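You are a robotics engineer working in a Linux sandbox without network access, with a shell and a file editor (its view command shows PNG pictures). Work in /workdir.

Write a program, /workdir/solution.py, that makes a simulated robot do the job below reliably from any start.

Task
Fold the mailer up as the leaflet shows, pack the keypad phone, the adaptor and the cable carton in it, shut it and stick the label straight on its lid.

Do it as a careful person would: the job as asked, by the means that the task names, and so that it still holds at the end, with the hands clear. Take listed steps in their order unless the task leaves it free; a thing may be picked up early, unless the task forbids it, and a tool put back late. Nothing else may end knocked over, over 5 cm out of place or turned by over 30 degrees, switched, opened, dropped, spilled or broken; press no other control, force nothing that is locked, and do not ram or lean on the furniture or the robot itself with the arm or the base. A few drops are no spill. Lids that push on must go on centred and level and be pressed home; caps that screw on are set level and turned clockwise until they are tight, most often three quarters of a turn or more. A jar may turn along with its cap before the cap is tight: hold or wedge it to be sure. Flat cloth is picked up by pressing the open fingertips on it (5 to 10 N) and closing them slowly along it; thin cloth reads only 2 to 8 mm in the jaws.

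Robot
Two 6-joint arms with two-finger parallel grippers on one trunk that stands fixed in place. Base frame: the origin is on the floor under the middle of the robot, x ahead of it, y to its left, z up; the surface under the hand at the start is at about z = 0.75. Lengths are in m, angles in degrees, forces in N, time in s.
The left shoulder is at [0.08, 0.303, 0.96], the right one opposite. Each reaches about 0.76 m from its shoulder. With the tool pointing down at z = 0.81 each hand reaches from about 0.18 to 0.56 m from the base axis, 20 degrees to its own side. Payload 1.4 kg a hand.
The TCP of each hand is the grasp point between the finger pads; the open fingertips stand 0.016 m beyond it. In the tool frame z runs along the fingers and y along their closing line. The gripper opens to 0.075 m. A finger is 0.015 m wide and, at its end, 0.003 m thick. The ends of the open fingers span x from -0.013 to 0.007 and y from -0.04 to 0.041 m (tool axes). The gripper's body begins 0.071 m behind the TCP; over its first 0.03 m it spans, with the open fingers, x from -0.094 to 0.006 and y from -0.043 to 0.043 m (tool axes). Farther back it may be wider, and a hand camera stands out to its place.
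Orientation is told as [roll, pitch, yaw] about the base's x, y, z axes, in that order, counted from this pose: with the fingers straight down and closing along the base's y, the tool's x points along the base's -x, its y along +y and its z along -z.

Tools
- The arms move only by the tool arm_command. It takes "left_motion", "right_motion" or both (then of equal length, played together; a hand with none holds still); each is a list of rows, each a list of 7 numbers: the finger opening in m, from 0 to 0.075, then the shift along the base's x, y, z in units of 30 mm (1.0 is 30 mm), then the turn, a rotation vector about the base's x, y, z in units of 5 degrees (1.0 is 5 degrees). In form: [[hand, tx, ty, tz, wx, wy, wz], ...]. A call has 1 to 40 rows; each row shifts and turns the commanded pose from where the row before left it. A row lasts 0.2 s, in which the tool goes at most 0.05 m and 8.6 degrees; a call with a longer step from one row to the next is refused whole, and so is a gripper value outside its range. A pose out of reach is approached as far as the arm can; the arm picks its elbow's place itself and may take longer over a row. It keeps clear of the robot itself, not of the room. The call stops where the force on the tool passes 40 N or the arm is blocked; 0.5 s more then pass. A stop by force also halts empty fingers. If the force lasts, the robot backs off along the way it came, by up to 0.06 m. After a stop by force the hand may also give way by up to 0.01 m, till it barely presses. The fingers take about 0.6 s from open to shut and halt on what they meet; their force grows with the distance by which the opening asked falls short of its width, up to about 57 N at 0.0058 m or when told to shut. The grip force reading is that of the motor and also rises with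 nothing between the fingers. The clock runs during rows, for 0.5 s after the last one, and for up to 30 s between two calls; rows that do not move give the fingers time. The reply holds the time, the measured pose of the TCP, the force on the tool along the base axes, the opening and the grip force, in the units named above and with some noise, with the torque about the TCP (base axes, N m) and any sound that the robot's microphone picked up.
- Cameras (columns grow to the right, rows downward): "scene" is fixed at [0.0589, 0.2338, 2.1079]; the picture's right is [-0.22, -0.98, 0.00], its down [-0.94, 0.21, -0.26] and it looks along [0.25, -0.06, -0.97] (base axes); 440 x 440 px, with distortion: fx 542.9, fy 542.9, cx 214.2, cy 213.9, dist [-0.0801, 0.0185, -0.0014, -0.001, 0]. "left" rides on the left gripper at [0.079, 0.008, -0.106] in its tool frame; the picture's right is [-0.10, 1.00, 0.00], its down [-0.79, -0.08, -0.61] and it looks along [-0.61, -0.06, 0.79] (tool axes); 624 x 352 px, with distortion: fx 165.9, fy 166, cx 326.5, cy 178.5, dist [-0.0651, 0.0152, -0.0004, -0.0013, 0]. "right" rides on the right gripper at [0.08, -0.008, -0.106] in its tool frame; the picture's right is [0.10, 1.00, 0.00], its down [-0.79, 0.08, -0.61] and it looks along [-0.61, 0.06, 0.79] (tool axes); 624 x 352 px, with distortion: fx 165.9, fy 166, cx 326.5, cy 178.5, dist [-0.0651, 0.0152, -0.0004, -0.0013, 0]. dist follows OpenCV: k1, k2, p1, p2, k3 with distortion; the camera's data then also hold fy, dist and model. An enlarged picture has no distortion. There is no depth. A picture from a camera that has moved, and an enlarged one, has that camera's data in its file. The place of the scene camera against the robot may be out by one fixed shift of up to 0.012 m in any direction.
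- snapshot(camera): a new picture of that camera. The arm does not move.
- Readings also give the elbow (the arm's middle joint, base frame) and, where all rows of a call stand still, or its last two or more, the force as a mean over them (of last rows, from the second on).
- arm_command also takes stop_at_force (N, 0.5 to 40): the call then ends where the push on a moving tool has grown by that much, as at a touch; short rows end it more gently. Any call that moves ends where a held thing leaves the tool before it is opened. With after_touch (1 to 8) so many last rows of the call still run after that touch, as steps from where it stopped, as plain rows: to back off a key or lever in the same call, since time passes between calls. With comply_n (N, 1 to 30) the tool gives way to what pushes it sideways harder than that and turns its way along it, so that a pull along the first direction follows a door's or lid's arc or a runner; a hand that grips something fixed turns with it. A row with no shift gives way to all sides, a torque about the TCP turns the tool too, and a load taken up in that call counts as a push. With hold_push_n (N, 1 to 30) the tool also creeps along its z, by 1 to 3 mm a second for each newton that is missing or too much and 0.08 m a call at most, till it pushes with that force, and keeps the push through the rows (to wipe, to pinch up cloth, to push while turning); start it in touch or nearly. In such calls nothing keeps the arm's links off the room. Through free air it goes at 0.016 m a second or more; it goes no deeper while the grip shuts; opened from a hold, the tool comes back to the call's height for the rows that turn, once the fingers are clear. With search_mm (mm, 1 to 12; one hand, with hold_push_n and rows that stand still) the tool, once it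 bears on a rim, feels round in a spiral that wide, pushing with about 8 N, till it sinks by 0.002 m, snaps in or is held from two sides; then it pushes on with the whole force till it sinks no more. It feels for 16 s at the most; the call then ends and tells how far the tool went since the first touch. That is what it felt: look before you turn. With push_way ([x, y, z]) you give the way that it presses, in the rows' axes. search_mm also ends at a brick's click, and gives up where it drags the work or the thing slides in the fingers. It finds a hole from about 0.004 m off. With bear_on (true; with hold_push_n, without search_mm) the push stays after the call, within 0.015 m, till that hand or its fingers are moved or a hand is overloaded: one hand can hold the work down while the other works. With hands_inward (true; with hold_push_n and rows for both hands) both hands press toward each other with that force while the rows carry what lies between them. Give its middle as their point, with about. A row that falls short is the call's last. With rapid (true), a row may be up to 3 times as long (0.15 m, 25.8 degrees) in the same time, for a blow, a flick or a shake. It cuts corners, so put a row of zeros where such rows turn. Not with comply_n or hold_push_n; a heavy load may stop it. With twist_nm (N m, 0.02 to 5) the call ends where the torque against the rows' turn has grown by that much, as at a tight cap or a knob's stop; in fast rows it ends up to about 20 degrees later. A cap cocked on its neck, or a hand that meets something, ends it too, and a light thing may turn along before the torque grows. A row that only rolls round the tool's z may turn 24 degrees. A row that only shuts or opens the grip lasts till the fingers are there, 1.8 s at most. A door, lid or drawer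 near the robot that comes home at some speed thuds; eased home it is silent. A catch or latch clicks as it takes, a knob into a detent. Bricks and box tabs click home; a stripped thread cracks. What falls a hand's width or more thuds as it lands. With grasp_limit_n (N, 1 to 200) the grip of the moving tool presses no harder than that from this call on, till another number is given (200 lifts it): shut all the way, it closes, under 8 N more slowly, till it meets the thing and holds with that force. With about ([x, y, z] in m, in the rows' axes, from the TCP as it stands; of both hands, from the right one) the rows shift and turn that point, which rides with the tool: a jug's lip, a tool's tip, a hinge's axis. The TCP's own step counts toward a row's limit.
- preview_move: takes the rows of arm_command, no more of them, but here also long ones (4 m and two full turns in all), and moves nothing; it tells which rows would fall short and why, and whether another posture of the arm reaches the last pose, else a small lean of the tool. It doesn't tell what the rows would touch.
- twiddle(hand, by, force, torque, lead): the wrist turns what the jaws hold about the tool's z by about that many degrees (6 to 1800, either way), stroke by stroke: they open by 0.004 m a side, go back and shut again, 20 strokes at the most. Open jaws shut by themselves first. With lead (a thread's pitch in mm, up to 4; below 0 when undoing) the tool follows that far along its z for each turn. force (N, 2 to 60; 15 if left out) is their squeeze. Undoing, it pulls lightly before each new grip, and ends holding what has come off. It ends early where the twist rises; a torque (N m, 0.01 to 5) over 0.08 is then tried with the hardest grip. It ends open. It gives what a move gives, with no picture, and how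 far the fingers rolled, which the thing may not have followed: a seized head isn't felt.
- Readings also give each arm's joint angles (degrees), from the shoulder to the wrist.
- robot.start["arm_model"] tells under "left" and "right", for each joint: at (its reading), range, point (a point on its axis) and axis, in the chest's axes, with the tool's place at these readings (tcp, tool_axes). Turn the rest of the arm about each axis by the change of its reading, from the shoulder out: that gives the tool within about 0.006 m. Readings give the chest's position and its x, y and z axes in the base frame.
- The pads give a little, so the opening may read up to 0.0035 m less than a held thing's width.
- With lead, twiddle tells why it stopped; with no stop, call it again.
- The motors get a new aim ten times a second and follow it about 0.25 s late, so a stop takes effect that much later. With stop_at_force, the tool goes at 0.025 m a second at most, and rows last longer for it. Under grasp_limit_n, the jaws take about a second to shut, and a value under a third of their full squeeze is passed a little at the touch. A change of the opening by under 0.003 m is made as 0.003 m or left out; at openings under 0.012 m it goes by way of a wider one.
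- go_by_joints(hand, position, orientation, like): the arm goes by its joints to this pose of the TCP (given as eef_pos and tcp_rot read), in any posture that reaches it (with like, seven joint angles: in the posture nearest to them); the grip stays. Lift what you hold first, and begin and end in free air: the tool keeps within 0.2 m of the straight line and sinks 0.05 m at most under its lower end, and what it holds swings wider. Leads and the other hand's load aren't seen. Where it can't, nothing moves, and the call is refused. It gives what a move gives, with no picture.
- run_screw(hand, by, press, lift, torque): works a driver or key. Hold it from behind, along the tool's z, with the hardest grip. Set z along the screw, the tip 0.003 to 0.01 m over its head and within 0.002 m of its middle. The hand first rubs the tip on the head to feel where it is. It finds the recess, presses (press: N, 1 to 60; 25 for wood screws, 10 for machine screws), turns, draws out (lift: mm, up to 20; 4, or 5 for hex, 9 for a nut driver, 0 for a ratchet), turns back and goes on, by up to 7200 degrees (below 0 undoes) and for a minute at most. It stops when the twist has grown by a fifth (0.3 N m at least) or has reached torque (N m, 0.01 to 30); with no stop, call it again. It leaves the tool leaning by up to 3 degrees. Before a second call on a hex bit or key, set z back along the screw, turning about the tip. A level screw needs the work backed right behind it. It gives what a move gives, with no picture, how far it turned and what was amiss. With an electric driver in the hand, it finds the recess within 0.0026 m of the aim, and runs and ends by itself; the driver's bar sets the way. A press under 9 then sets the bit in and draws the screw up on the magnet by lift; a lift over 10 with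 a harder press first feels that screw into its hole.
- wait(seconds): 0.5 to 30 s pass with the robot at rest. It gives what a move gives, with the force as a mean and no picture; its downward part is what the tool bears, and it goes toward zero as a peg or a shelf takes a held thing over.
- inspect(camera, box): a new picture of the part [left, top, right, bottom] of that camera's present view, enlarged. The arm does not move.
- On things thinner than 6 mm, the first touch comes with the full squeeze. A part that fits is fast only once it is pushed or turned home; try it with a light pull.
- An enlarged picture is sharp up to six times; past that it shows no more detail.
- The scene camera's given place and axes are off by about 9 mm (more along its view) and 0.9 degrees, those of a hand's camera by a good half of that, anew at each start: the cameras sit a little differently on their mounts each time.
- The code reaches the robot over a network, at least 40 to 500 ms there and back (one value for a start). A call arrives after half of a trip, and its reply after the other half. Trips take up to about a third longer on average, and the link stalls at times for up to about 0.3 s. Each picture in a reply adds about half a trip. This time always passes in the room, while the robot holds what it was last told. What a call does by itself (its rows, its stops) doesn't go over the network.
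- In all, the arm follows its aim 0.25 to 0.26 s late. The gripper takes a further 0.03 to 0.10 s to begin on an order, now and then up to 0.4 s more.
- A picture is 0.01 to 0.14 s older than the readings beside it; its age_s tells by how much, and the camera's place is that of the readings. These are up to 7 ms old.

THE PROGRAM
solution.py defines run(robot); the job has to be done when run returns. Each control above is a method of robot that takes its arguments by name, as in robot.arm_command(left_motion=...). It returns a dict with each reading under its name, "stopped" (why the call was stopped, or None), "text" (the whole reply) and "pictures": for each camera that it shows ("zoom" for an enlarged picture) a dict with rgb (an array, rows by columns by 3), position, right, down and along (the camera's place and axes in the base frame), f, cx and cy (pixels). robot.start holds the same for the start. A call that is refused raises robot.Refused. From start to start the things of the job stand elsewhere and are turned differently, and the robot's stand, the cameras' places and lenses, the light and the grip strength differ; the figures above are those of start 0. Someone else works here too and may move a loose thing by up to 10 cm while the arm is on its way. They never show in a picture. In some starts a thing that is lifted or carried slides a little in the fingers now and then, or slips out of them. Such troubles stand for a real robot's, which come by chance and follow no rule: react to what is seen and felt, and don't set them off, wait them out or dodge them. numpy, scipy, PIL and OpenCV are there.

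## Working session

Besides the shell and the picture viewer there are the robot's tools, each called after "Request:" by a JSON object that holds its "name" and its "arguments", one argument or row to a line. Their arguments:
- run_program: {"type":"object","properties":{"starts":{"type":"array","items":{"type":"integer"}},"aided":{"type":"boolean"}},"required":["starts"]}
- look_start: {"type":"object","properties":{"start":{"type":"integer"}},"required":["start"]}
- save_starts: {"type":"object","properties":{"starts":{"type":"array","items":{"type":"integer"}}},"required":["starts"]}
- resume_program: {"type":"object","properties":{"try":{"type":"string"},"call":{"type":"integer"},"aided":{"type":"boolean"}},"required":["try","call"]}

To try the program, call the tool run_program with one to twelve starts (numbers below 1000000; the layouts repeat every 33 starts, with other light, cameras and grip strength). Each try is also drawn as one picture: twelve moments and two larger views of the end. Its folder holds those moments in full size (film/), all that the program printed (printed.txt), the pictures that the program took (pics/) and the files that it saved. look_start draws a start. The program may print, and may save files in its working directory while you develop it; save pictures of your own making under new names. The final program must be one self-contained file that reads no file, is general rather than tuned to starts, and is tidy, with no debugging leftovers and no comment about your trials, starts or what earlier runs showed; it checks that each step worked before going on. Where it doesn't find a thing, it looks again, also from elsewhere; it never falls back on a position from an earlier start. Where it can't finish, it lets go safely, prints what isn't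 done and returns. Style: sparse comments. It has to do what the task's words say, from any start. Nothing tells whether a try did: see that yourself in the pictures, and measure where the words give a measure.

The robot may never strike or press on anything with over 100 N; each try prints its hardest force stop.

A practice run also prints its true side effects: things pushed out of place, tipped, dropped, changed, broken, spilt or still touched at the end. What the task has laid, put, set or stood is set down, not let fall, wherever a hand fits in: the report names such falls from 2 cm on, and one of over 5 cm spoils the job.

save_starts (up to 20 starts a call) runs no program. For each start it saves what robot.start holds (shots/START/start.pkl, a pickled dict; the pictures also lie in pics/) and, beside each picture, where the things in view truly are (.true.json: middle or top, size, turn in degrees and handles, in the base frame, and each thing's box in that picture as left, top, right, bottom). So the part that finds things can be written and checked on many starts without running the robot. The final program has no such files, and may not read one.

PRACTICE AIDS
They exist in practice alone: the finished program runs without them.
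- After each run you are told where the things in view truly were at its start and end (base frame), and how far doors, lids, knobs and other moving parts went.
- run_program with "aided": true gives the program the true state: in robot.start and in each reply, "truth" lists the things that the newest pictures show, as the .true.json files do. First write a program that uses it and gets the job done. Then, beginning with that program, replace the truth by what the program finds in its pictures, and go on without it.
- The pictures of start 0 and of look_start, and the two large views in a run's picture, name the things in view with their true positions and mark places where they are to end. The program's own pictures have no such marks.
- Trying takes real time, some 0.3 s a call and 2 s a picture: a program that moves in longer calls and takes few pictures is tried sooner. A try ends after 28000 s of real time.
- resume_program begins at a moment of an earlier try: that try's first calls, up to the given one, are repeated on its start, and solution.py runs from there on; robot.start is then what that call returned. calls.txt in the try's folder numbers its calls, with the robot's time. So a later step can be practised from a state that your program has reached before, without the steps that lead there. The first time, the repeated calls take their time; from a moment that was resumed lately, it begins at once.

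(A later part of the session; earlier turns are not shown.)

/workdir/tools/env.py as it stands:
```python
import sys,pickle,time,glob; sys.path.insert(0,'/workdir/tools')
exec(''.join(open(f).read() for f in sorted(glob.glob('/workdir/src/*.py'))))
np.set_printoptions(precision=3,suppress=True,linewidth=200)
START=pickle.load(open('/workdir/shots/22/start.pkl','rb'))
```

```bash
cd /workdir; grep -h -E "STOP|>>" runs/08[5-8]_start*/log.txt | sed 's/\[[0-9]*\] //; s/\[[-0-9., ]*\]//g; s/[0-9.]\+/N/g' | sort | uniq -c | sort -rn | head -30; echo; grep -A1 -E "STOP" runs/088_start*/log.txt | grep -v '^--' | sed 's/runs.088_start//;s/.log.txt//' | cut -c1-190 | head -90
```

```text
     23   >> left hand out of reach, approached as far as the arm can: row N (row N: the arm would meet the robot's body; short by N m and N degrees)
     16   >> right hand out of reach, approached as far as the arm can: row N (row N: the arm would meet the robot's body; short by N m and N degrees)
     14   >> heard: click, click
     13   STOP stopped in row N (left hand): the force on the tool passed its limit at N N (the readings are from after the stop); the commanded pose is now the measured one  
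     10   >> the left forearm leant on something, up to N N
      5   STOP stopped in row N (right hand): the held thing left the tool; the commanded pose is now the measured one  
      4   >> the left wrist leant on something, up to N N
      2   >> the right forearm leant on something, up to N N
      1   STOP stopped in row N (left hand): the arm was blocked (hand on something outside); the commanded pose is now the measured one  

1:  [148] STOP stopped in row 3 (right hand): the held thing left the tool; the commanded pose is now the measured one [-0.3, 0.8, -0.2] [-1.4, 0.3, 0.5]
1-148 crack_bac+7 R[-70 -53 35] F[-1 1 0] w8 g5 m[7 1 10] 0 t8 bw=7 fw=36
1:  [178] STOP stopped in row 3 (right hand): the held thing left the tool; the commanded pose is now the measured one [0.8, 0.2, 1.3] [-0.3, 0.0, 0.2]
1-178 crack_bac+7 R[-71 -55 34] F[0 0 0] w8 g3 m[7 1 10] 0 t7 bw=6 fw=36 l=2
1:  [262] STOP stopped in row 2 (left hand): the arm was blocked (hand on something outside); the commanded pose is now the measured one [1.7, -0.6, 0.7] [0.8, -0.3, 0.2]
1-262 follow+5 L[17 17 51] F[1 -1 1] w0 m[-11 -1 1] 4 bw=120 llwg=6
10:  [436] STOP stopped in row 4 (right hand): the held thing left the tool; the commanded pose is now the measured one [0.8, 0.1, 0.7] [0.1, -0.6, -0.3]
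10-436 fold_tuck+7 R[35 -67 148] F[0 -1 0] w22 m[13 -15 3] 3 t1 fw=90 lbe=90 lfe=90 liw=95 low=90 lwt=84 rlwg=-15 rwt=83 tf=116
10:  [537] STOP stopped in row 4 (left hand): the force on the tool passed its limit at 40 N (the readings are from after the stop); the commanded pose is now the measured one [0.8, -0.4, 1.
10-537 dab+5 L[-23 -6 71] F[1 0 2] w0 m[-18 0 1] 0 bw=90 fw=89 liw=86 llwg=-26 lwt=94 l=88 riw=92 rlwg=-32 rwt=88 tf=92
12:  [561] STOP stopped in row 19 (left hand): the force on the tool passed its limit at 40 N (the readings are from after the stop); the commanded pose is now the measured one [1.3, 0.6, 0.
12-561 dab+5 L[-26 12 67] F[1 0 0] w0 m[-3 -9 1] 1 bw=91 fw=89 lbe=90 lfe=90 liw=94 llwg=90 low=90 lwt=86 l=91 tf=88
12:  [564] STOP stopped in row 3 (left hand): the force on the tool passed its limit at 40 N (the readings are from after the stop); the commanded pose is now the measured one [0.0, -0.2, 2.
12-564 dab+5 L[-31 -40 66] F[0 0 2] w0 m[-8 -7 1] 0 bw=91 fw=89 l=91 rbe=90 rfe=90 riw=97 rlwg=93 row=90 rwt=82 tf=88
131:  [426] STOP stopped in row 4 (right hand): the held thing left the tool; the commanded pose is now the measured one [0.6, -0.2, 0.3] [-0.1, 0.3, -1.7]
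131-426 follow+5 R[30 -62 159] F[0 0 -2] w22 g2 m[-2 8 2] 2 fw=90 lbe=90 lfe=90 liw=100 low=90 lwt=79 l=2 rwt=83 tf=100
131:  [523] STOP stopped in row 4 (left hand): the force on the tool passed its limit at 40 N (the readings are from after the stop); the commanded pose is now the measured one [0.2, 0.0, -0
131-523 dab+5 L[7 30 68] F[0 0 0] w0 m[-5 5 1] 0 liw=101 llwg=93 lwt=79 l=92 rfe=90 riw=96 rlwg=90 row=90 rwt=83 tf=88
131:  [530] STOP stopped in row 3 (left hand): the force on the tool passed its limit at 40 N (the readings are from after the stop); the commanded pose is now the measured one [-1.2, 0.3, 3
131-530 dab+5 L[19 14 68] F[-1 0 3] w0 m[-5 6 1] 0 bw=91 fw=89 lbe=90 lfe=90 liw=101 llwg=93 low=90 lwt=78 l=92 tf=88
131:  [532] STOP stopped in row 3 (left hand): the force on the tool passed its limit at 40 N (the readings are from after the stop); the commanded pose is now the measured one [0.4, -0.4, 1
131-532 dab+5 L[23 -23 68] F[0 0 2] w0 m[-5 6 1] 1 bw=91 fw=89 l=92 rbe=90 rfe=90 riw=96 rlwg=90 row=90 rwt=83 tf=88
4:  [241] STOP stopped in row 3 (right hand): the held thing left the tool; the commanded pose is now the measured one [0.6, -0.4, 0.7] [-1.1, 0.1, -0.3]
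4-241 crack_bac+7 R[-71 -57 32] F[-1 0 0] w7 g4 m[4 -10 7] 0 t5 bw=5 fw=39
4:  [266] STOP stopped in row 2 (left hand): the force on the tool passed its limit at 41 N (the readings are from after the stop); the commanded pose is now the measured one [0.4, 0.5, 1.4]
4-266 follow+5 R[-93 -62 21] F[1 1 0] w65 m[4 -13 1] -3 fw=21
7:  [303] STOP stopped in row 2 (left hand): the force on the tool passed its limit at 40 N (the readings are from after the stop); the commanded pose is now the measured one [1.5, 0.4, 1.1]
7-303 follow+5 L[11 108 73] F[1 1 1] w55 m[28 -16 2] 0 lbe=89 lfe=88 liw=82 llwg=6 low=37 lwt=40 rbe=90 rfe=90
7:  [307] STOP stopped in row 3 (left hand): the force on the tool passed its limit at 43 N (the readings are from after the stop); the commanded pose is now the measured one [0.4, 1.1, 2.2]
7-307 roll_side+13 L[41 84 66] F[0 1 2] w4 m[43 -19 2] -6 t1 lbe=88 lfe=83 liw=86 llwg=6 low=36 lwt=38 rbe=92 rfe=91
7:  [308] STOP stopped in row 9 (left hand): the force on the tool passed its limit at 40 N (the readings are from after the stop); the commanded pose is now the measured one [-0.1, 1.3, 0.7
7-308 roll_side+14 L[12 100 13] F[0 1 1] w1 m[38 -18 2] -3 t1 fw=88 lbe=87 lfe=85 liw=140 lwt=39 rbe=90 rfe=90
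```

```bash
cd /workdir; for s in 1 3 4 6 7 8 10 12 13 17 22 131; do grep -E "crack_bac\+5|\.pry_front" runs/088_start$s/log.txt | sed "s/^/$s: /" | cut -c1-110; done; sed -n '/#### place_blank/,/#### fold_ends/p' runs/088_start4/log.txt | cut -c1-130 | sed -n '1,200p' | grep -v "pry_front+" | tail -62
```

```text
1:    .pry_front True
1: 142 crack_bac+5 R[-78 -58 25] F[-2 -1 0] w72 m[5 3 2] 0 fw=13
1:    .pry_front False
1: 172 crack_bac+5 R[-75 -56 27] F[-2 0 0] w70 m[6 2 2] 0 fw=20
1:    .pry_front False
1:    .pry_front False
1: 215 crack_bac+5 R[-74 -57 27] F[-2 0 0] w70 m[6 1 2] -0 fw=24
3:    .pry_front True
3: 92 crack_bac+5 R[-80 -59 23] F[-2 -1 0] w72 m[4 5 2] 0 fw=9
4:    .pry_front False
4:    .pry_front False
4: 208 crack_bac+5 R[-97 -60 21] F[-17 -2 23] w72 m[3 -9 2] -1 fw=5
4:    .pry_front True
4: 235 crack_bac+5 R[-82 -57 23] F[-3 0 2] w70 m[3 -8 2] -1 fw=8
4:    .pry_front False
4: 265 crack_bac+5 R[-96 -60 22] F[-16 -2 21] w73 m[4 -13 2] -2 fw=21
7:    .pry_front True
7: 132 crack_bac+5 R[-81 -55 24] F[-2 -1 0] w69 m[11 5 2] 1 fw=12
8:    .pry_front False
8:    .pry_front True
8: 129 crack_bac+5 R[-79 -57 26] F[-1 -1 0] w69 m[-1 -2 2] 1 fw=16
10:    .pry_front True
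10: 138 crack_bac+5 R[-80 -58 23] F[-1 1 -1] w69 m[3 -1 2] -0 fw=14
12:    .pry_front True
12: 153 crack_bac+5 R[-93 -56 23] F[-12 -2 14] w72 m[4 -3 2] -1 fw=11
13:    .pry_front True
13: 90 crack_bac+5 R[-95 -60 22] F[-13 -4 16] w72 m[1 -1 2] -0 fw=14
17:    .pry_front False
17:    .pry_front True
17: 156 crack_bac+5 R[-81 -58 24] F[-2 -1 0] w69 m[6 -10 2] -1 fw=10
22:    .pry_front True
22: 89 crack_bac+5 R[-79 -56 25] F[-2 -1 1] w72 m[11 -3 2] -0 fw=12
131:    .pry_front True
131: 98 crack_bac+5 R[-81 -56 24] F[-3 -2 1] w72 m[-5 3 2] 1 fw=11
   .measure {} 0.80 (0.360 0.032 23) [-0.0, 0.2]
   track [360.  32.] 22.5 {} True
259 seen m[3 -9 2] -2 fw=21
260 crack_bac+2 R[-98 -64 69] F[-3 -4 2] w73 m[3 -9 2] -2 fw=21
261 hold+2 L[83 80 64] F[-1 0 1] w0 m[3 -9 2] -2 fw=21
262 hold+3 L[82 76 2] F[-2 4 25] w0 m[4 -13 2] -2 fw=21
263 hold+4 L[76 80 -6] F[-1 6 36] w0 m[4 -13 2] -2 fw=21
264 follow+5 R[-98 -60 31] F[1 -1 2] w73 m[4 -13 2] -2 fw=21
265 crack_bac+5 R[-96 -60 22] F[-16 -2 21] w73 m[4 -13 2] -2 fw=21
  [266] STOP stopped in row 2 (left hand): the force on the tool passed its limit at 41 N (the readings are from after the stop); 
266 follow+5 R[-93 -62 21] F[1 1 0] w65 m[4 -13 1] -3 fw=21
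267 crack_bac+7 R[-72 -56 36] F[-5 0 8] w3 g22 m[12 -12 1] -2 fw=50
268 follow+5 R[-67 -57 57] F[0 0 -3] w3 g22 m[13 -13 11] -2 t10 bw=10 fw=46
269 follow+5 R[-60 -58 77] F[1 0 -3] w3 g22 m[15 -13 20] -2 t19 bw=19 fw=41
270 follow+5 R[-48 -57 98] F[-1 0 -3] w3 g22 m[19 -13 30] -2 t30 bw=29 fw=37
271 follow+5 R[-30 -57 118] F[-2 -1 -3] w3 g22 m[26 -13 39] -2 t41 bw=40 fw=32
272 follow+5 R[-7 -58 135] F[-3 -1 -2] w3 g22 m[35 -13 47] -2 t53 bw=52 fw=26
273 follow+5 R[-4 -58 137] F[-5 -2 -1] w3 g22 m[35 -13 48] -2 t55 bw=54 fw=24
274 follow+5 R[1 -57 139] F[-5 -3 2] w3 g22 m[39 -14 49] -2 t58 bw=57 fw=21
275 follow+5 R[5 -57 141] F[-6 -2 2] w3 g22 m[41 -14 49] -2 t60 bw=59 fw=19
276 crack_bac+16 R[-56 -57 85] F[1 -1 2] w3 g21 m[18 -13 24] -2 t24 bw=24 fw=36
277 let_go+4 L[99 135 84] F[-1 0 -1] w0 m[17 -13 24] -2 t24 fw=36
278 crack_bac+18 R[-31 -56 47] F[-2 -1 4] w3 g22 m[17 -10 2] -2 fw=103
279 crack_bac+19 R[-67 -53 37] F[2 1 3] w3 g22 m[15 -10 2] -2 fw=52
280 raise_bac+3 L[158 143 109] F[1 0 1] w50 m[15 -10 1] -2 fw=52
281 raise_bac+4 L[158 88 38] F[2 0 -2] w44 m[16 -10 1] -2 bw=3 fw=52 l=-4
282 raise_bac+5 R[-61 -53 51] F[-1 0 -2] w70 m[15 -10 8] -2 t7 bw=9 fw=46 l=-2
283 raise_bac+7 R[-76 -56 137] F[0 -1 -1] w70 m[15 -10 8] -2 t7 bw=9 fw=46 l=-2
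284 hold+2 R[-30 -60 116] F[-2 1 0] w0 m[15 -10 8] -2 t7 bw=9 fw=46 l=-2
285 hold+3 R[-32 -59 6] F[-2 -1 12] w0 m[14 -10 1] -2 bw=8 fw=46 l=-2
286 hold+4 R[-34 -60 4] F[-5 -2 22] w0 m[14 -10 1] -2 bw=8 fw=46 l=-2
287 raise_bac+9 L[149 74 55] F[1 0 -2] w44 m[14 -10 1] -2 bw=8 fw=46 l=-2
288 follow+5 L[119 73 87] F[2 0 0] w44 m[14 -10 1] -2 bw=8 fw=46 l=-2
289 follow+5 L[92 68 116] F[2 -1 -2] w44 m[14 -10 1] -2 bw=8 fw=46
290 follow+5 L[59 69 125] F[1 -1 -2] w44 m[14 -10 1] -2 bw=8 fw=46
291 follow+5 L[25 69 126] F[1 0 0] w44 m[14 -10 1] -2 fw=46
292 follow+5 L[-8 65 122] F[3 0 -1] w44 m[14 -10 1] -2 bw=8 fw=46
293 follow+5 L[-13 68 117] F[1 -1 0] w44 m[14 -10 1] -2 bw=8 fw=46
294 raise_bac+12 L[123 150 84] F[1 -2 -3] w44 m[14 -10 1] -2 fw=46
295 raise_bac+13 L[148 165 66] F[-1 -1 2] w0 m[14 -10 1] -2 fw=46
296 let_go+4 R[-28 -58 117] F[0 0 -1] w0 m[15 -10 7] -2 t6 fw=46
297 hold+2 R[-1 -175 115] F[-4 1 -1] w0 m[15 -10 7] -2 t6 
298 hold+3 R[ 0 -176 3] F[0 0 13] w0 m[15 -10 2] -2 
299 hold+4 R[ 0 -176 2] F[-3 -1 24] w0 m[15 -10 2] -2 
300 raise_bac+16 L[126 82 87] F[1 0 -1] w0 m[15 -10 2] -2 bw=9 l=-2
301 follow+5 L[82 82 106] F[2 0 -2] w0 m[15 -10 2] -2 bw=9
302 follow+5 L[49 62 125] F[1 -2 -1] w0 m[15 -10 2] -2 bw=9
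303 follow+5 L[13 42 118] F[2 0 -3] w0 m[15 -10 2] -2 bw=9 fw=46
304 follow+5 L[-12 25 94] F[1 0 -3] w0 m[15 -10 2] -2 bw=9 fw=46
305 follow+5 L[-21 34 54] F[0 2 0] w0 m[15 -10 2] -2 bw=9 fw=46
306 follow+5 L[-24 42 32] F[-1 1 1] w0 m[15 -10 2] -2 bw=9 fw=46
307 follow+5 L[-36 60 8] F[0 0 3] w0 m[15 -10 2] -2 fw=46
308 follow+5 L[-37 55 12] F[0 0 -2] w0 m[15 -10 2] -2 fw=46
309 follow+5 L[-38 53 13] F[1 0 -1] w0 m[15 -10 2] -2 fw=46
310 follow+5 L[-38 53 13] F[0 0 0] w0 m[15 -10 2] -2 fw=46
311 raise_bac+21 L[77 78 106] F[-1 2 1] w0 m[15 -10 2] -2 bw=9
312 let_go+4 L[76 169 126] F[1 -1 -2] w0 m[15 -10 2] -2 
313 let_go+4 R[ 0 -173 124] F[0 0 -1] w0 m[15 -10 8] -2 t6 
   .measure {'front': 52.4, 'back': 27.0, 'lid': -29.3} 0.69 (0.372 0.037 22) [9.1, -1.9]
   track [372.  37.] 22.3 {'front': 52, 'back': 27, 'lid': -29} True
315 seen m[3 -9 8] -1 t6 
#### fold_ends call 315 t=620 real 1101
```

```bash
cd /workdir; for s in 1 3 4 7 8 10 12 13 17 22 131; do grep -E " hold\+[234] L" runs/088_start$s/log.txt | head -3 | sed 's/ w0.*//; s/^[0-9]* hold//' | tr '\n' ' '; grep -E "\.find_blank" runs/088_start$s/log.txt | tail -1; done; sed -n '/#### fold_ends/,/#### fold_left_ears/p' runs/088_start13/log.txt | cut -c1-170 | head -24;  sed -n '/#### fold_ends/,/#### fold_left_side/p' runs/088_start17/log.txt | cut -c1-150 | grep -v "follow+5"
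```

```text
+2 L[89 72 76] F[-2 0 1] +3 L[88 74 4] F[0 1 15] +4 L[83 75 0] F[-1 2 25]    .find_blank (0.377 0.064 15) [4 3 2] 0 t0
+2 L[91 71 79] F[-4 1 0] +3 L[86 72 5] F[2 1 17] +4 L[85 75 2] F[-2 0 25]    .find_blank (0.387 0.016 -0) [3 5 2] 0 t0
+2 L[89 68 73] F[2 0 0] +3 L[88 70 3] F[0 1 18] +4 L[83 73 -3] F[0 1 26]    .find_blank (0.360 0.035 21) [ 2 -9  2] -1 t0
+2 L[89 71 77] F[-3 0 1] +3 L[87 72 4] F[1 1 16] +4 L[84 74 1] F[0 1 25]    .find_blank (0.422 0.094 7) [10  4  1] 1 t0
+2 L[87 70 77] F[-4 0 1] +3 L[88 72 4] F[0 0 14] +4 L[85 72 1] F[-3 2 26]    .find_blank (0.415 0.020 -2) [-2 -2  2] 1 t0
+2 L[87 72 75] F[-4 2 0] +3 L[88 74 3] F[1 0 16] +4 L[84 77 -2] F[-2 1 26]    .find_blank (0.407 -0.031 8) [ 3 -2  2] -0 t0
+2 L[89 71 77] F[-4 1 -1] +3 L[86 73 3] F[1 0 14] +4 L[82 74 -1] F[0 1 25]    .find_blank (0.402 0.009 3) [ 4 -3  2] -1 t0
+2 L[90 69 78] F[-3 0 -1] +3 L[86 72 4] F[1 -1 13] +4 L[82 71 1] F[-1 0 26]    .find_blank (0.370 0.032 4) [ 1 -1  2] -0 t0
+2 L[90 73 73] F[-2 0 0] +3 L[89 74 2] F[1 0 15] +4 L[85 74 -4] F[1 1 25]    .find_blank (0.401 0.064 7) [  6 -10   2] -1 t0
+2 L[88 71 77] F[-4 1 -1] +3 L[87 73 3] F[0 -1 14] +4 L[85 75 0] F[0 0 24]    .find_blank (0.378 -0.001 -3) [11 -3  2] -0 t0
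+2 L[89 71 77] F[-4 0 1] +3 L[88 72 5] F[0 2 15] +4 L[85 73 3] F[-1 2 26]    .find_blank (0.392 0.051 1) [-6  3  2] 1 t0
#### fold_ends call 140 t=236 real 473
140 #### m[2 0 2] -0 
== ckpt fold_ends call 140
141 take_fron+4 R[-87 -41 116] F[-1 0 1] w75 m[2 0 2] -0 bw=77 fw=49 rbe=-3
  [142] >> right hand out of reach, approached as far as the arm can: row 3 (row 3: the arm would meet the robot's body; short by 0.011 m and 0.0 degrees)
142 follow+5 R[-87 -40 77] F[0 1 2] w75 m[2 0 2] -0 bw=77 fw=49 rbe=-3
  [143] >> right hand out of reach, approached as far as the arm can: row 1 (row 1: the arm would meet the robot's body; short by 0.012 m and 1.0 degrees)
143 take_fron+6 R[-87 -41 76] F[0 0 1] w71 m[2 0 2] -0 bw=77 fw=49 rbe=-3
144 take_fron+7 R[-74 -37 27] F[-1 0 1] w0 m[35 13 13] 5 t12 bw=75 fw=31 rbe=-3
145 stand_fro+1 R[-88 -66 3] F[-2 0 4] w0 m[36 12 1] 6 bw=70 fw=38 rbe=-3
146 carry+7 R[-45 -44 40] F[-2 0 0] w0 m[50 17 6] 7 t5 bw=70 fw=41 rbe=-3
147 follow+5 R[-44 -45 38] F[-1 0 2] w0 m[52 17 5] 8 t4 bw=70 fw=41 rbe=-3
148 follow+5 R[-44 -45 40] F[0 -1 -1] w0 m[52 18 3] 8 t2 bw=70 fw=42 rbe=-3
149 carry+10 R[-71 -72 3] F[1 0 10] w0 m[53 18 1] 8 bw=70 fw=42 rbe=-3
   .measure {} 0.38 (0.417 0.049 12) [70.1, 0.2]
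   .measure {} 0.39 (0.418 0.050 12) [70.1, 0.2]
   track [385.  20.] 0.0 {} False
151 seen m[34 29 1] 12 bw=70 fw=42 rbe=-3
   .measure {'back': 69.6} 0.68 (0.417 0.050 12) [70.1, 0.2]
   track [417.  50.] 12.1 {'back': 70} True
152 seen m[2 -1 1] -0 bw=70 fw=42 rbe=-3
153 fold_ear+10 L[69 190 115] F[0 0 2] w0 m[2 -1 1] -0 fw=42 lbe=-3
154 fold_ear+11 L[88 133 26] F[-1 0 0] w0 m[-1 -19 1] -2 bw=70 fw=42 lbe=-2
155 follow+5 L[52 126 35] F[1 -1 -3] w0 m[-1 -20 1] -2 bw=70 fw=42 lbe=-2
#### fold_ends call 206 t=342 real 693
206 #### m[6 -10 2] -1 
== ckpt fold_ends call 206
207 take_fron+4 R[-83 -41 119] F[0 -1 0] w75 m[6 -10 2] -1 bw=77 fw=50 rbe=-3
209 take_fron+6 R[-73 -39 29] F[-1 0 1] w30 m[6 -10 2] -1 bw=77 fw=50 rbe=-3
210 take_fron+7 R[-70 -38 33] F[-1 -1 -1] w2 g58 m[8 -8 3] -1 t2 bw=75 fw=54 rbe=-3
211 stand_fro+1 R[-55 -40 33] F[-2 -1 13] w2 g59 m[10 -6 1] -1 bw=74 fw=82 rbe=-3
   .measure {'back': 73.4} 0.50 (0.400 0.061 8) [73.7, 0.7]
   track [400.  61.] 7.6 {'back': 73} True
212 seen m[7 -9 1] -2 bw=74 fw=82 rbe=-3
213 fold_ear+10 L[71 192 111] F[0 0 1] w0 m[7 -9 1] -2 bw=74 fw=82 lbe=-3 llwg=3 rbe=-3
214 fold_ear+11 L[93 158 24] F[0 5 3] w0 m[7 -9 1] -2 bw=72 fw=82 lbe=-5 llwg=3
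222 fold_ear+14 L[11 133 46] F[1 -1 -2] w0 m[10 -12 1] -3 fw=82 lbe=86 llwg=3
223 fold_ear+15 L[-3 154 124] F[0 0 -2] w0 m[10 -12 1] -3 bw=58 fw=82 lbe=86
224 fold_ear+10 L[-103 192 117] F[2 0 0] w0 m[10 -12 1] -3 bw=58 fw=82 rbe=-3
225 fold_ear+11 L[-76 135 29] F[-1 0 2] w0 m[10 -12 1] -3 bw=58 fw=82 lbe=86
233 fold_ear+14 L[3 134 37] F[-2 0 0] w0 m[10 -12 1] -3 fw=82 lbe=86 lfe=89 llwg=3
234 fold_ear+15 L[-8 155 118] F[0 -1 -2] w0 m[10 -12 1] -3 bw=58 fw=82 lbe=86 lfe=89
   .measure {'back': 57.5} 0.60 (0.403 0.060 6) [57.9, 0.7]
   track [403.  60.] 6.4 {'back': 57} True
236 seen m[7 -9 1] -1 bw=58 fw=82 lbe=86 lfe=89 rbe=-3
237 stand_bac+3 L[147 163 129] F[-1 1 -1] w0 m[7 -9 1] -1 bw=58 fw=82 lbe=86 lfe=89 llwg=3 rbe=-3
238 stand_bac+4 L[54 75 121] F[4 0 -1] w0 m[7 -9 2] -1 bw=93 fw=82 lbe=86 lfe=89 llwg=5 l=3 rbe=-3
239 stand_bac+5 L[100 169 113] F[1 1 0] w0 m[7 -9 1] -1 bw=77 fw=82 lbe=86 lfe=89 llwg=3 rbe=-3
   .measure {'back': 76.3} 0.41 (0.400 0.059 5) [77.2, 3.4]
   .measure {'back': 76.3} 0.49 (0.400 0.059 5) [77.2, 3.4]
   track [400.  59.] 5.4 {'back': 76} True
241 seen m[10 -9 1] -0 bw=77 fw=82 lbe=86 lfe=89 llwg=3 rbe=-3
242 stand_fro+1 R[-53 -43 34] F[-3 -4 14] w2 g59 m[10 -9 1] -0 bw=77 fw=85 lbe=86 lfe=89 llwg=3 rbe=-3
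243 clamp_ear+3 L[-18 94 95] F[-2 2 0] w36 m[10 -9 1] -0 bw=77 fw=85 lbe=86 lfe=89 llwg=3
247 clamp_ear+5 L[13 95 19] F[-1 -2 2] w36 m[10 -9 1] -0 bw=77 fw=85 lbe=86 lfe=89 llwg=3
248 clamp_ear+6 L[13 95 18] F[-1 0 2] w3 g10 m[10 -9 1] -0 bw=77 fw=85 lbe=90 lfe=89 llwg=3
   .measure {'back': 77.0} 0.60 (0.404 0.060 6) [76.8, 1.3]
250 clamp_ear+13 L[11 93 15] F[1 0 4] w3 g10 m[10 -9 1] -0 bw=78 fw=85 lbe=89 lfe=89 llwg=3
   .measure {'back': 78.6} 0.59 (0.404 0.060 6) [78.5, 1.3]
252 clamp_ear+13 L[8 93 11] F[1 1 5] w3 g9 m[10 -9 1] -0 bw=84 fw=85 lbe=89 lfe=89 llwg=3
   .measure {'back': 84.6} 0.57 (0.404 0.060 7) [84.4, 1.3]
254 clamp_ear+13 L[8 92 10] F[0 0 6] w3 g9 m[10 -9 1] -0 bw=85 fw=86 lbe=89 lfe=89 llwg=3
   .measure {'back': 85.2} 0.59 (0.404 0.060 7) [85.0, 1.3]
256 clamp_ear+13 L[8 92 10] F[1 1 7] w3 g10 m[10 -8 1] -0 bw=85 fw=86 lbe=90 lfe=89 llwg=3
   .measure {'back': 85.5} 0.58 (0.404 0.060 7) [85.2, 1.3]
258 clamp_ear+13 L[8 92 8] F[-1 1 8] w3 g10 m[10 -8 1] -0 bw=86 fw=86 lbe=90 lfe=90 llwg=3
   .measure {'back': 86.1} 0.59 (0.404 0.060 7) [85.9, 1.3]
260 clamp_ear+14 L[8 92 8] F[0 1 10] w2 g59 m[10 -8 1] -0 bw=86 fw=86 lbe=90 lfe=90 llwg=3
261 clamp_ear+15 L[4 93 5] F[-1 0 19] w2 g59 m[10 -8 1] -0 bw=86 fw=86 lbe=90 lfe=89 llwg=3
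262 release+2 R[-51 -39 36] F[-1 0 -2] w2 g59 m[10 -8 2] -0 bw=86 fw=86 lbe=90 lfe=89 llwg=3
263 release+3 R[-51 -40 37] F[1 0 -1] w30 m[10 -8 1] -0 bw=86 fw=86 lbe=89 lfe=89 llwg=3
264 let_go+4 R[-59 -89 132] F[1 0 -1] w30 m[10 -8 1] -0 bw=86 fw=86 lbe=89 lfe=89 llwg=3
#### fold_left_ears call 264 t=442 real 990
264 #### m[10 -8 1] -0 bw=86 fw=86 lbe=89 lfe=89 llwg=3
== ckpt fold_left_ears call 264
265 fold_ear+10 R[61 -190 123] F[1 0 1] w0 m[10 -8 1] -0 bw=86 fw=86 lbe=89 lfe=89 llwg=3 rbe=-3
266 fold_ear+11 R[81 -148 32] F[-2 -3 1] w0 m[10 -8 1] -0 lbe=89 lfe=89 rbe=-6
274 fold_ear+14 R[-2 -132 39] F[1 1 0] w0 m[12 -8 1] 1 lbe=89 lfe=88 rbe=80
275 fold_ear+15 R[-11 -150 120] F[2 1 -1] w0 m[12 -8 1] 1 bw=86 fw=86 lbe=89 lfe=88 llwg=3
276 fold_ear+10 R[-103 -191 124] F[1 1 0] w0 m[12 -8 1] 1 bw=86 fw=86 lbe=89 lfe=88 llwg=3
277 fold_ear+11 R[-79 -134 33] F[-2 -1 1] w0 m[12 -8 1] 1 bw=86 fw=86 lbe=89 lfe=88
287 fold_ear+14 R[ 0 -133 38] F[-3 -1 1] w0 m[11 -8 1] -0 lbe=89 lfe=89 rbe=80 rfe=96
288 fold_ear+15 R[-8 -152 118] F[1 1 -1] w0 m[11 -8 1] -0 bw=86 fw=86 lbe=89 lfe=89 llwg=2 rfe=96
289 take_ears+2 R[-20 -91 100] F[0 -1 2] w36 m[11 -8 1] -0 bw=86 fw=86 lbe=89 lfe=89 rbe=80 rfe=96
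294 take_ears+4 R[5 -93 12] F[0 0 1] w36 m[11 -8 1] -0 fw=86 lbe=89 lfe=89 rbe=80 rfe=96
295 take_ears+5 R[4 -92 10] F[1 2 1] w2 g59 m[11 -8 1] -0 fw=86 lbe=89 lfe=89 rbe=80 rfe=89
296 take_ears+6 R[3 -93 9] F[1 1 16] w2 g59 m[11 -8 1] -0 fw=86 lbe=89 lfe=89 rbe=80 rfe=89
297 release+2 L[10 94 10] F[-2 2 2] w2 g60 m[11 -8 1] -0 fw=86 lbe=89 lfe=89 rbe=80 rfe=89
298 release+3 L[9 91 10] F[-1 1 0] w30 m[11 -8 2] -0 fw=86 lbe=86 lfe=87 rbe=80 rfe=90
299 let_go+4 L[-46 94 96] F[1 0 -3] w30 m[10 -8 2] -0 bw=77 fw=86 lbe=86 lfe=87 rbe=80 rfe=89
#### fold_right_ears call 299 t=497 real 1110
299 #### m[10 -8 2] -0 bw=77 fw=86 lbe=86 lfe=87 rbe=80 rfe=89
== ckpt fold_right_ears call 299
300 raise_sid+6 L[2 250 100] F[-2 -4 0] w0 m[10 -8 2] -0 bw=77 fw=87 rbe=80 rfe=89
301 raise_sid+7 R[6 -96 15] F[1 1 -1] w2 g59 m[9 -11 18] 2 t9 bw=76 fw=84 rbe=80 rfe=88 row=9
302 raise_sid+8 L[5 209 41] F[-1 0 1] w0 m[11 -14 18] 1 t9 bw=76 fw=84 liw=2 low=4 lwt=2 rbe=80 rfe=88 row=9
303 raise_sid+9 R[4 -94 8] F[0 -2 17] w2 g59 m[10 -10 3] 1 t1 bw=75 fw=87 liw=8 low=17 lwt=8 rbe=80 rfe=88
316 roll_side+5 L[1 93 15] F[0 -4 2] w56 m[9 -9 1] 2 fw=88 lbe=89 lfe=89 liw=102 low=89 lwt=51 rbe=80 rfe=87
317 roll_side+11 L[4 95 9] F[0 -2 0] w8 g59 m[10 -8 2] 1 fw=88 lbe=90 lfe=90 liw=124 low=90 lwt=55 rbe=80 rfe=88
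318 roll_side+12 L[2 93 8] F[0 -1 5] w11 g12 m[10 -8 1] 1 fw=88 lbe=90 lfe=90 liw=123 low=90 lwt=54 rbe=80 rfe=88
319 roll_side+13 L[-3 94 0] F[-1 -2 19] w11 g11 m[10 -8 1] 1 fw=88 lbe=90 lfe=90 liw=123 low=90 lwt=55 rbe=80 rfe=88
320 roll_side+14 L[1 95 4] F[-4 -2 11] w8 g58 m[10 -8 1] 1 fw=88 lbe=90 lfe=90 liw=124 low=90 lwt=56 rbe=80 rfe=88
321 roll_side+15 L[1 95 4] F[-1 -3 11] w8 g59 m[10 -8 1] 1 fw=88 lbe=90 lfe=90 liw=123 low=90 lwt=56 rbe=80 rfe=88
322 roll_side+10 L[8 89 13] F[1 0 -1] w40 m[10 -9 2] 1 fw=88 lbe=89 lfe=90 liw=114 low=90 lwt=44 rbe=80 rfe=89
323 roll_side+11 L[5 95 9] F[2 -3 -1] w8 g59 m[9 -8 2] 1 fw=88 lbe=90 lfe=90 liw=124 low=90 lwt=56 rbe=80 rfe=88
324 roll_side+12 L[4 94 7] F[1 -1 5] w10 g9 m[9 -8 1] 1 fw=88 lbe=90 lfe=90 liw=122 low=90 lwt=56 rbe=80 rfe=88
325 roll_side+13 L[-3 95 0] F[1 -2 17] w10 g6 m[9 -8 1] 1 fw=88 lbe=90 lfe=90 liw=121 low=90 lwt=58 rbe=80 rfe=88
326 roll_side+14 L[2 94 4] F[-1 0 11] w8 g59 m[9 -8 1] 1 fw=88 lbe=90 lfe=90 liw=121 low=90 lwt=59 rbe=80 rfe=88
327 roll_side+15 L[2 94 4] F[0 -1 11] w8 g59 m[9 -8 1] 1 fw=88 lbe=90 lfe=90 liw=121 low=90 lwt=59 rbe=80 rfe=88
328 roll_side+10 L[7 92 12] F[0 -1 -2] w40 m[9 -8 2] 1 fw=89 lbe=89 lfe=89 liw=111 low=89 lwt=50 rbe=80 rfe=88
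329 roll_side+11 L[4 94 8] F[1 -4 0] w8 g59 m[9 -8 2] 2 fw=89 lbe=90 lfe=90 liw=123 low=90 lwt=57 rbe=80 rfe=88
330 roll_side+12 L[3 95 7] F[1 -2 3] w9 g10 m[8 -8 1] 2 fw=89 lbe=90 lfe=90 liw=120 low=90 lwt=59 rbe=80 rfe=88
331 roll_side+13 L[-3 96 0] F[1 -3 17] w9 g10 m[8 -8 1] 2 fw=89 lbe=90 lfe=90 liw=119 low=90 lwt=61 rbe=80 rfe=88
332 roll_side+14 L[1 95 4] F[0 -1 10] w8 g59 m[8 -8 1] 2 fw=89 lbe=90 lfe=90 liw=119 low=90 lwt=61 rbe=80 rfe=88
333 roll_side+15 L[1 95 4] F[0 -1 11] w8 g59 m[8 -8 1] 2 fw=89 lbe=90 lfe=90 liw=119 low=90 lwt=61 rbe=80 rfe=88
334 roll_side+10 L[7 92 13] F[-1 0 -1] w40 m[8 -8 2] 2 fw=89 lbe=89 lfe=89 liw=110 low=89 lwt=50 rbe=80 rfe=88
335 roll_side+11 L[5 95 9] F[1 -3 -1] w8 g59 m[8 -8 2] 2 fw=89 lbe=90 lfe=90 liw=123 low=90 lwt=57 rbe=80 rfe=88
336 roll_side+12 L[4 95 8] F[1 -3 4] w9 g11 m[8 -8 1] 2 fw=89 lbe=90 lfe=90 liw=120 low=90 lwt=60 rbe=80 rfe=88
337 roll_side+13 L[-2 96 0] F[0 -2 18] w9 g11 m[8 -8 1] 2 fw=89 lbe=90 lfe=90 liw=119 low=90 lwt=61 rbe=80 rfe=88
338 roll_side+14 L[3 96 4] F[-2 -1 12] w8 g59 m[8 -8 1] 2 fw=89 lbe=90 lfe=90 liw=119 low=90 lwt=61 rbe=80 rfe=88
339 roll_side+15 L[3 96 4] F[-1 -1 12] w8 g59 m[8 -8 1] 2 fw=89 lbe=90 lfe=90 liw=119 low=90 lwt=61 rbe=80 rfe=88
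#### FAIL fold_left_side Traceback (most recent call last):
  File "solution.py", line 2183, in steps
    try: step()
         ~~~~^^
  File "solution.py", line 1908, in fold_left_side
    self.roll_side("left")
    ~~~~~~~~~~~~~~^^^^^^^^
  File "solution.py", line 1422, in roll_side
    raise Trouble(f"the tabs of the {hand} wall did not click home")
<run_path>.Trouble: the tabs of the left wall did not click home

340 release+2 L[7 97 8] F[-2 -1 0] w8 g60 m[8 -8 2] 2 fw=89 lbe=90 lfe=90 liw=119 low=90 lwt=61 rbe=80 rfe=88
341 release+3 L[10 93 8] F[-2 0 1] w33 m[9 -8 2] 1 fw=89 lbe=89 lfe=90 liw=112 low=90 lwt=52 rbe=80 rfe=88
342 let_go+4 L[-43 98 95] F[0 1 -2] w33 m[1 -4 2] 6 lbe=86 lfe=89 liw=73 low=52 lwt=33 rbe=80 rfe=83
344 release+2 R[5 -91 8] F[0 1 -1] w2 g59 m[1 -4 2] 7 bw=77 fw=90 lfe=89 rbe=80 rfe=84
345 release+3 R[5 -91 8] F[1 -1 -1] w27 m[1 -4 1] 7 bw=77 fw=50 lfe=89 rbe=80 rfe=84
346 let_go+4 R[-46 -95 101] F[0 -1 -1] w27 m[1 -4 1] 7 bw=77 fw=50 rbe=80 rfe=84
   .find_label (0.622 -0.235 -2) [  0 -16  75] -1 t0
349 pinch_lab+3 R[120 -355 144] F[-1 0 2] w30 m[1 -4 1] 7 rbe=80 rfe=84
350 pinch_lab+4 R[134 -357 121] F[-3 1 1] w30 m[1 -4 1] 7 rbe=80 rfe=84
355 pinch_lab+12 R[173 -351 80] F[-4 0 3] w0 m[1 -4 1] 7 rbe=80 rfe=84
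   .pinch_label 0.07751776011128396 (0.623 -0.236 -2) [  0 -15  81] -1 t0 57.0 0.0
356 peel_labe+4 R[172 -353 81] F[3 1 -2] w0 m[1 -4 1] 7 rbe=80 rfe=84
357 peel_labe+4 R[173 -350 85] F[1 -2 -1] w0 m[1 -4 1] 7 rbe=80 rfe=84
358 peel_labe+4 R[174 -342 106] F[-1 -1 -1] w0 m[1 -4 1] 7 rbe=80 rfe=84
359 peel_labe+4 R[180 -339 125] F[-1 0 -1] w0 m[1 -4 1] 7 rbe=80 rfe=84
360 peel_labe+4 R[183 -333 139] F[-1 -1 -1] w0 m[1 -4 1] 7 rbe=80 rfe=84
361 peel_labe+4 R[183 -327 154] F[0 0 0] w0 m[1 -4 1] 7 rbe=80 rfe=84
362 peel_labe+4 R[175 -319 174] F[3 0 -1] w0 m[1 -4 1] 7 rbe=80 rfe=84
   .peel_label True [ -6  17 159] 4 t37 57.5
```

```bash
cd /workdir; for s in 22 8; do sed -n '/#### fold_right_side/,/#### FAIL/p' runs/088_start$s/log.txt | grep -E "^   \.|leant" | cut -c1-150; grep "\.plan" runs/088_start$s/log.txt; done; cat tools/t_pack.py | head -50; cat tools/chk.py | head -40
```

```text
   .spot keypad phone (0.394 0.305 76) [  1 -13   8] -1 t0
   .previews True
   .previews True
   .previews True
   .previews True
   .previews True
   .previews True
   .in_place True
   .pick True keypad phone (0, 27) w47
  [311] >> the left forearm leant on something, up to 7 N
   .set_down True keypad phone (0.411 -0.031 -90) [ 9 11 11] -1 t0
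   .pack keypad phone [ 5 -8 11] 89 t0
   .spot adaptor (0.536 0.208 6) [20 -6 11] 0 t0
   .previews True
   .previews True
   .previews True
   .previews True
   .in_place True
   .pick True adaptor (0, 27) w38
   .set_down True adaptor (0.406 -0.062 0) [22 -4 31] -1 t0
   .pack adaptor [ 11 -35  31] -1 t0
   .spot cable carton (0.668 0.135 76) [ -3 -12   9] 0 t0
   .plan 2.0 (0.380 0.000 0) (0.410 -0.030 0) (0.410 -0.030 0) (0.410 -0.030 0) (0.410 -0.030 0) (0.390 0.060 5) [] edge 0.273
   .spot keypad phone (0.540 0.307 -14) [-2 -2  8] -1 t0
   .previews True
   .previews True
   .previews True
   .previews True
   .previews True
   .previews True
   .in_place True
   .pick True keypad phone (0, 27) w47
  [337] >> the left forearm leant on something, up to 8 N
   .set_down True keypad phone (0.416 0.019 -92) [ 3  1 11] -1 t0
   .pack keypad phone [ 6 -2 11] -91 t0
   .spot adaptor (0.641 0.258 246) [14 -3 11] 0 t0
   .previews True
   .spot adaptor (0.605 0.259 244) [13 -2 11] 2 t0
   .previews False
   .previews True
   .previews True
   .in_place True
   .pick True adaptor (180, 39) w38
   .set_down True adaptor (0.430 -0.013 -2) [  8 -28  36] 74 t90
   .pack adaptor [97 12 36] 43 t90
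   .spot cable carton (0.729 0.127 -76) [ 0 -4  9] 0 t0
   .plan 3.4 (0.410 0.020 0) (0.410 0.020 0) (0.410 0.020 0) (0.410 0.020 0) (0.410 0.020 0) (0.395 0.060 5) ['keypad phone'] edge 0.328
exec(open('/workdir/tools/t_room.py').read()); 
_argv=sys.argv; sys.argv=['x']; exec(open('/workdir/tools/dry.py').read().split("exec(open('/workdir/tools/opt.py').read())")[1]); sys.argv=_argv
import json
def truth(s):
    T={}
    for f in glob.glob(f'/workdir/shots/{s}/pics/*.true.json'):
        d=json.load(open(f)); d=d if isinstance(d,list) else d.get('things',d)
        for t in d: T[t['name']]=t
    return T
Packer.pick=lambda s,t,a,b:(print('     pick',t.name[:3],a,b,end=' '),True)[1]
Packer.locate=lambda s,t:True
Packer.holds=lambda s,t:True
for k,d in DATA.items():
    v,m,T,L,out=setup(d); t0=time.time(); room=Room(v,m,T,L); c,frames,way,moved=room.plan(m.frame,T)
    j=object.__new__(Packer); j.__dict__.update(job().__dict__); j.room=room; j.things=T; j.mailer=m; j.park(*HANDS)
    print(k,*['%s %.2f %.2f %.0f'%(t.name[:3],*t.frame.o[:2],t.frame.yaw) for t in T])
    need=room.needed(frames,way)
    try:
        for t in moved:
            for i in range(3):
                r=j.shift(t,need); print('  -> shift' if r else '  -> draw',t.name[:3],t.frame.o[:2],round(t.frame.yaw),'%.1fs'%(time.time()-t0))
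                if r: break
        j.mailer=Mailer(Frame(.41,-.02,0),TRAY); del LOG[:]
        for t in list(T): j.pack(t); print(' packed from',t.frame.o[:2],'miss %.0f'%(1000*max(l[4] for l in LOG)),'%.1fs'%(time.time()-t0)); del LOG[:]
    except Trouble as e: print('TROUBLE',e)
exec(open('/workdir/tools/env.py').read())
ARMS={h:Arm(h,START) for h in HANDS}
for a in ARMS.values(): a.errors=a.errors*0
def hand_points(w):
    P=[];tag=[]
    zs=np.array([.016,-.009,-.023,-.034,-.04,-.05,-.06]);xl=[-.005,-.028,-.042,-.055,-.062,-.085,-.085];th=[.003,.009,.013,.017,.02,.026,.028]
    for s in (1,-1):
        for z in np.arange(.016,-.061,-.004):
            x0=np.interp(-z,-zs,xl);t=np.interp(-z,-zs,th)
            for x in np.linspace(x0,.006,max(3,int((.006-x0)/.005))):
                for y in (0,t): P.append((x,s*(w/2+y),z));tag.append('tip' if z>.009 else 'fin')
    for z in (-.06,-.072,-.083):
        for x in np.linspace(-.094,.006,11):
            for y in np.linspace(-.045,.045,10): P.append((x,y,z));tag.append('body')
    for z in np.arange(-.09,-.2,-.015):
        for a in range(0,360,30): P.append((-.044+.03*cos(a),.03*sin(a),z));tag.append('motor')
    for x in np.linspace(0,.1,8):
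        for y in (-.02,0,.02):
            for z in (-.098,-.135): P.append((x,y,z));tag.append('cam')
    return np.array(P),np.array(tag)
def world(pose):
    P,t=hand_points(pose.w);return P@pose.R.T+pose.p,t
def clearance(pose,mailer,limit=.012):
    P,t=world(pose);out={}
    def note(name,d):
        for grp in ('tip','fin','rest'):
            m=(t==grp) if grp!='rest' else ~np.isin(t,('tip','fin'))
            i=np.flatnonzero(m)[d[m].argmin()]
            if d[i]<limit: out[name+':'+t[i]]=int(round(d[i]*1000))
    note('bench',P[:,2]-BENCH)
    if mailer is not None:
        Q=mailer.frame.into(P); outside=(Q[:,1]>np.where(abs(Q[:,0])<.06,.235,.15))|(Q[:,0]>.28)
        note('THINGS',np.where(outside,Q[:,2]-.024,1.))
    if mailer is not None:
      for name,(R,tt) in mailer.placements().items():
        Q=(P-tt)@R;poly=(Mailer.outline(name)[:,:2]*1000).astype(np.float32);dz=abs(Q[:,2]-.0015)-.0015
        d=np.full(len(P),1.)
        for i in np.flatnonzero(dz<limit):
            e=max(0,-cv2.pointPolygonTest(poly,(float(Q[i,0]*1000),float(Q[i,1]*1000)),True))/1000
            d[i]=np.hypot(e,max(dz[i],0)) if e else dz[i]
```

```bash
cd /workdir; cat tools/dry.py | head -70; cat tools/data.py; cat tools/t_room.py
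```

```text
exec(open('/workdir/tools/opt.py').read())
class _S: parts={"mailer back wall":{"now":0}}
SPY=_S()
LOG=[]; TAG=['']
def fake_move(self, step=0.02, turn=6.0, rest=0, options=None, **paths):
    for h,p in paths.items():
        p=list(p) if isinstance(p,(list,tuple)) else [p]
        a=self.arm[h]
        for pose in p:
            n=max(1,int(np.linalg.norm(pose.p-a.aim.p)/.05))
            for i in range(n-1): a.q,_=a.inverse(a.aim.towards(pose,(i+1)/n),a.q)
            for _ in range(2):
                q,miss=a.inverse(pose,a.q); a.q=q
                if miss<.001: break
            a.aim=pose; a.reading=pose
            LOG.append((TAG[0],h,pose,q,miss))
    self.reply=dict(self.reply,left_grasp_force=20,right_grasp_force=20,stopped=None)
    return True
def fake_follow(self,hand,poses,*a,**k): return fake_move(self,**{hand:poses})
Folder.pinches=lambda s,h:True
Job.measure=lambda s,*n:(Mailer(s.frame,s.mailer.folds|{'back':87}),1)
Rig.move=fake_move; Rig.follow=fake_follow
def mk(x,y,yaw,folds):
    j=job(x,y,yaw); j.mailer.folds|=folds
    for a in j.arm.values(): a.errors=a.errors*0
    j.park(*HANDS); del LOG[:]; return j
UPF={'front':86,'back':84}
def hold_ears(j,h): j.take_ears(h)
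STEPS={
 'pry':({},lambda j:j.pry_front()),
 'crack':({},lambda j:(j.crack_back(),j.raise_back())),
 'lears':({'front':50,'back':82},lambda j:(j.take_front('right'),j.fold_ear('left','back',True),j.fold_ear('left','front'),j.stand_back(),j.clamp_ears('left'),j.release('right'))),
 'rears':(UPF,lambda j:(j.take_ears('left'),j.fold_ear('right','back'),j.fold_ear('right','front'),j.take_ears('right'))),
 'lroll':(UPF,lambda j:(j.take_ears('right'),j.raise_side('left'),j.roll_side('left'))),
 'rroll':(UPF,lambda j:(j.take_ears('left'),j.raise_side('right'),j.roll_side('right'),j.release('right'),j.release('left'))),
 'shut':(TRAY,lambda j:(j.hold_front('left'),j.fold_tuck(),j.fold_wing('right'),j.park('right'),j.release('left',.026),j.park('left'),j.hold_front('right'),j.fold_wing('left'),j.park('left'),j.release('right',.026),j.park('right'),j.shut_lid(),j.press_lid())),
}
def cmd(a,pose,q):
    p,R=a.forward(q+a.forward(q)[2].T@pose.load/a.STIFFNESS)[:2]; return Pose(p,R,0)
def rate(name,x,y,yaw):
    folds,f=STEPS[name]; j=mk(x,y,yaw,folds); f(j)
    L=[l for l in LOG if l[2].p[2]<.955 or abs(l[2].p[1])<.46]
    miss=max(l[4] for l in L); dk=min(deck(cmd(j.arm[l[1]],l[2],l[3])) for l in L)
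    marg=min(np.degrees(min((l[3]-j.arm[l[1]].limits[:,0]).min(),(j.arm[l[1]].limits[:,1]-l[3]).min())) for l in L)
    return miss*1000,dk*1000,marg
if sys.argv[0]=='dry.py':
    for name in sys.argv[1:]:
        print('=====',name,'(miss/deck/jointmargin)',flush=True)
        for yaw in (-20,-10,0,10,20,30):
            print('yaw',yaw,' y:',*['%9d'%y for y in (-90,-60,-30,0,30,60,90,120)])
            for x in (.34,.36,.38,.40,.42,.44,.46):
                out=[]
                for y in (-.09,-.06,-.03,0,.03,.06,.09,.12):
                    m,d,g=rate(name,x,y,yaw); out.append('%9s'%(('M%.0f'%m if m>1.5 else '')+('D%.0f'%d if d<0 else '') or 'ok%.0f'%g))
                print('   x=%.2f '%x,*out,flush=True)
exec(open('/workdir/tools/opt.py').read())
DATA={f.split('start')[1].split('/')[0]:pickle.load(open(f,'rb')) for f in sorted(glob.glob('/workdir/runs/079_*/data.pkl'))}
def tile(ims,cols,name='a'):
    ims=list(ims)
    while len(ims)%cols: ims.append(ims[0]*0)
    cv2.imwrite(f'/workdir/view/{name}.png',np.vstack([np.hstack(ims[i:i+cols]) for i in range(0,len(ims),cols)]))
exec(open('/workdir/tools/data.py').read())
def setup(d):
    tone=View(d['start']['pictures']['scene']).tone(); V=lambda k:View(d[k]['pic'],tone)
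    v=V('scene'); o=V('over'); sc,m=search_blank(o)
    x,_,share=fit_outline(lambda x:([o],m.varied(x)),vec(.02,.02,.1),(6,4,3)); m=m.varied(x)
    T=things_to_pack(); out='%.2f %.2f'%(sc,share)
    for t in T:
        s0,f=t.search(v,vec(.48,.1),.5); s,t.frame=t.refine(v,f); out+=' %.2f'%s0
    s,L=search_label(v,vec(.5,-.1),.5); out+=' L%.2f'%s
    return v,m,T,L,out
def draw(v,room,m,T,frames,way,moved,k,extra=()):
    t=room.top; px=v.project(np.dstack([t.x,t.y,t.x*0+BENCH])); im=v.sample(v.rgb,px)[...,::-1].copy()
    im[room.low<0]=im[room.low<0]//2+np.uint8((100,0,0)); im[room.tall<0]=im[room.tall<0]//2+np.uint8((0,0,100)); im[t.x<room.edge]//=3
    im=cv2.resize(im,None,fx=3,fy=3); P=lambda Q:np.round(t.cells(Q)[:,::-1]*3+1).astype(np.int32)
    for (n,f),c in zip(frames.items(),((255,0,255),(0,255,255),(0,255,0),(255,255,0))):
        for b in STAGES[n].low: cv2.polylines(im,[P(Frame(*f).out(corners_of(*b)))],1,c)
    cv2.polylines(im,[P(np.array([Frame(*f).out(MIDDLE) for f in way]))],0,(255,255,255),2)
    for x in moved: cv2.polylines(im,[P(x.frame.out(corners_of(*x.box())))],1,(0,0,255),2)
    for x,f in extra: cv2.polylines(im,[P(f.out(corners_of(*x.box())))],1,(255,255,255),2)
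    im=im[::-1,::-1][140:590,60:660].copy(); cv2.putText(im,k,(5,20),0,.7,(0,255,255),2); return im
if sys.argv[0]=='t_room.py':
  ims=[]
  for k,d in DATA.items():
    v,m,T,L,out=setup(d); t0=time.time(); room=Room(v,m,T,L); c,frames,way,moved=room.plan(m.frame,T)
    print(k,out,'edge %.3f cost %.1f'%(room.edge,c),*['(%.3f %.2f %d)'%tuple(f) for f in frames.values()],[t.name[:3] for t in moved],len(way),'gap %.0f'%(1000*room.gap(room.low,way,BLANK)[1:].min()),'%.1fs'%(time.time()-t0))
    need=room.needed(frames,way); ex=[]; old=[copy.copy(t) for t in moved]
    for t in moved:
        c,f=room.spots(t,need,[o for o in T if o is not t])[0]; t.frame=f; ex.append((t,f)); print('      ',t.name,'%.1f'%c,f.o[:2],f.yaw)
    ims.append(draw(v,room,m,T,frames,way,old,k,ex))
  tile(ims,3)
```

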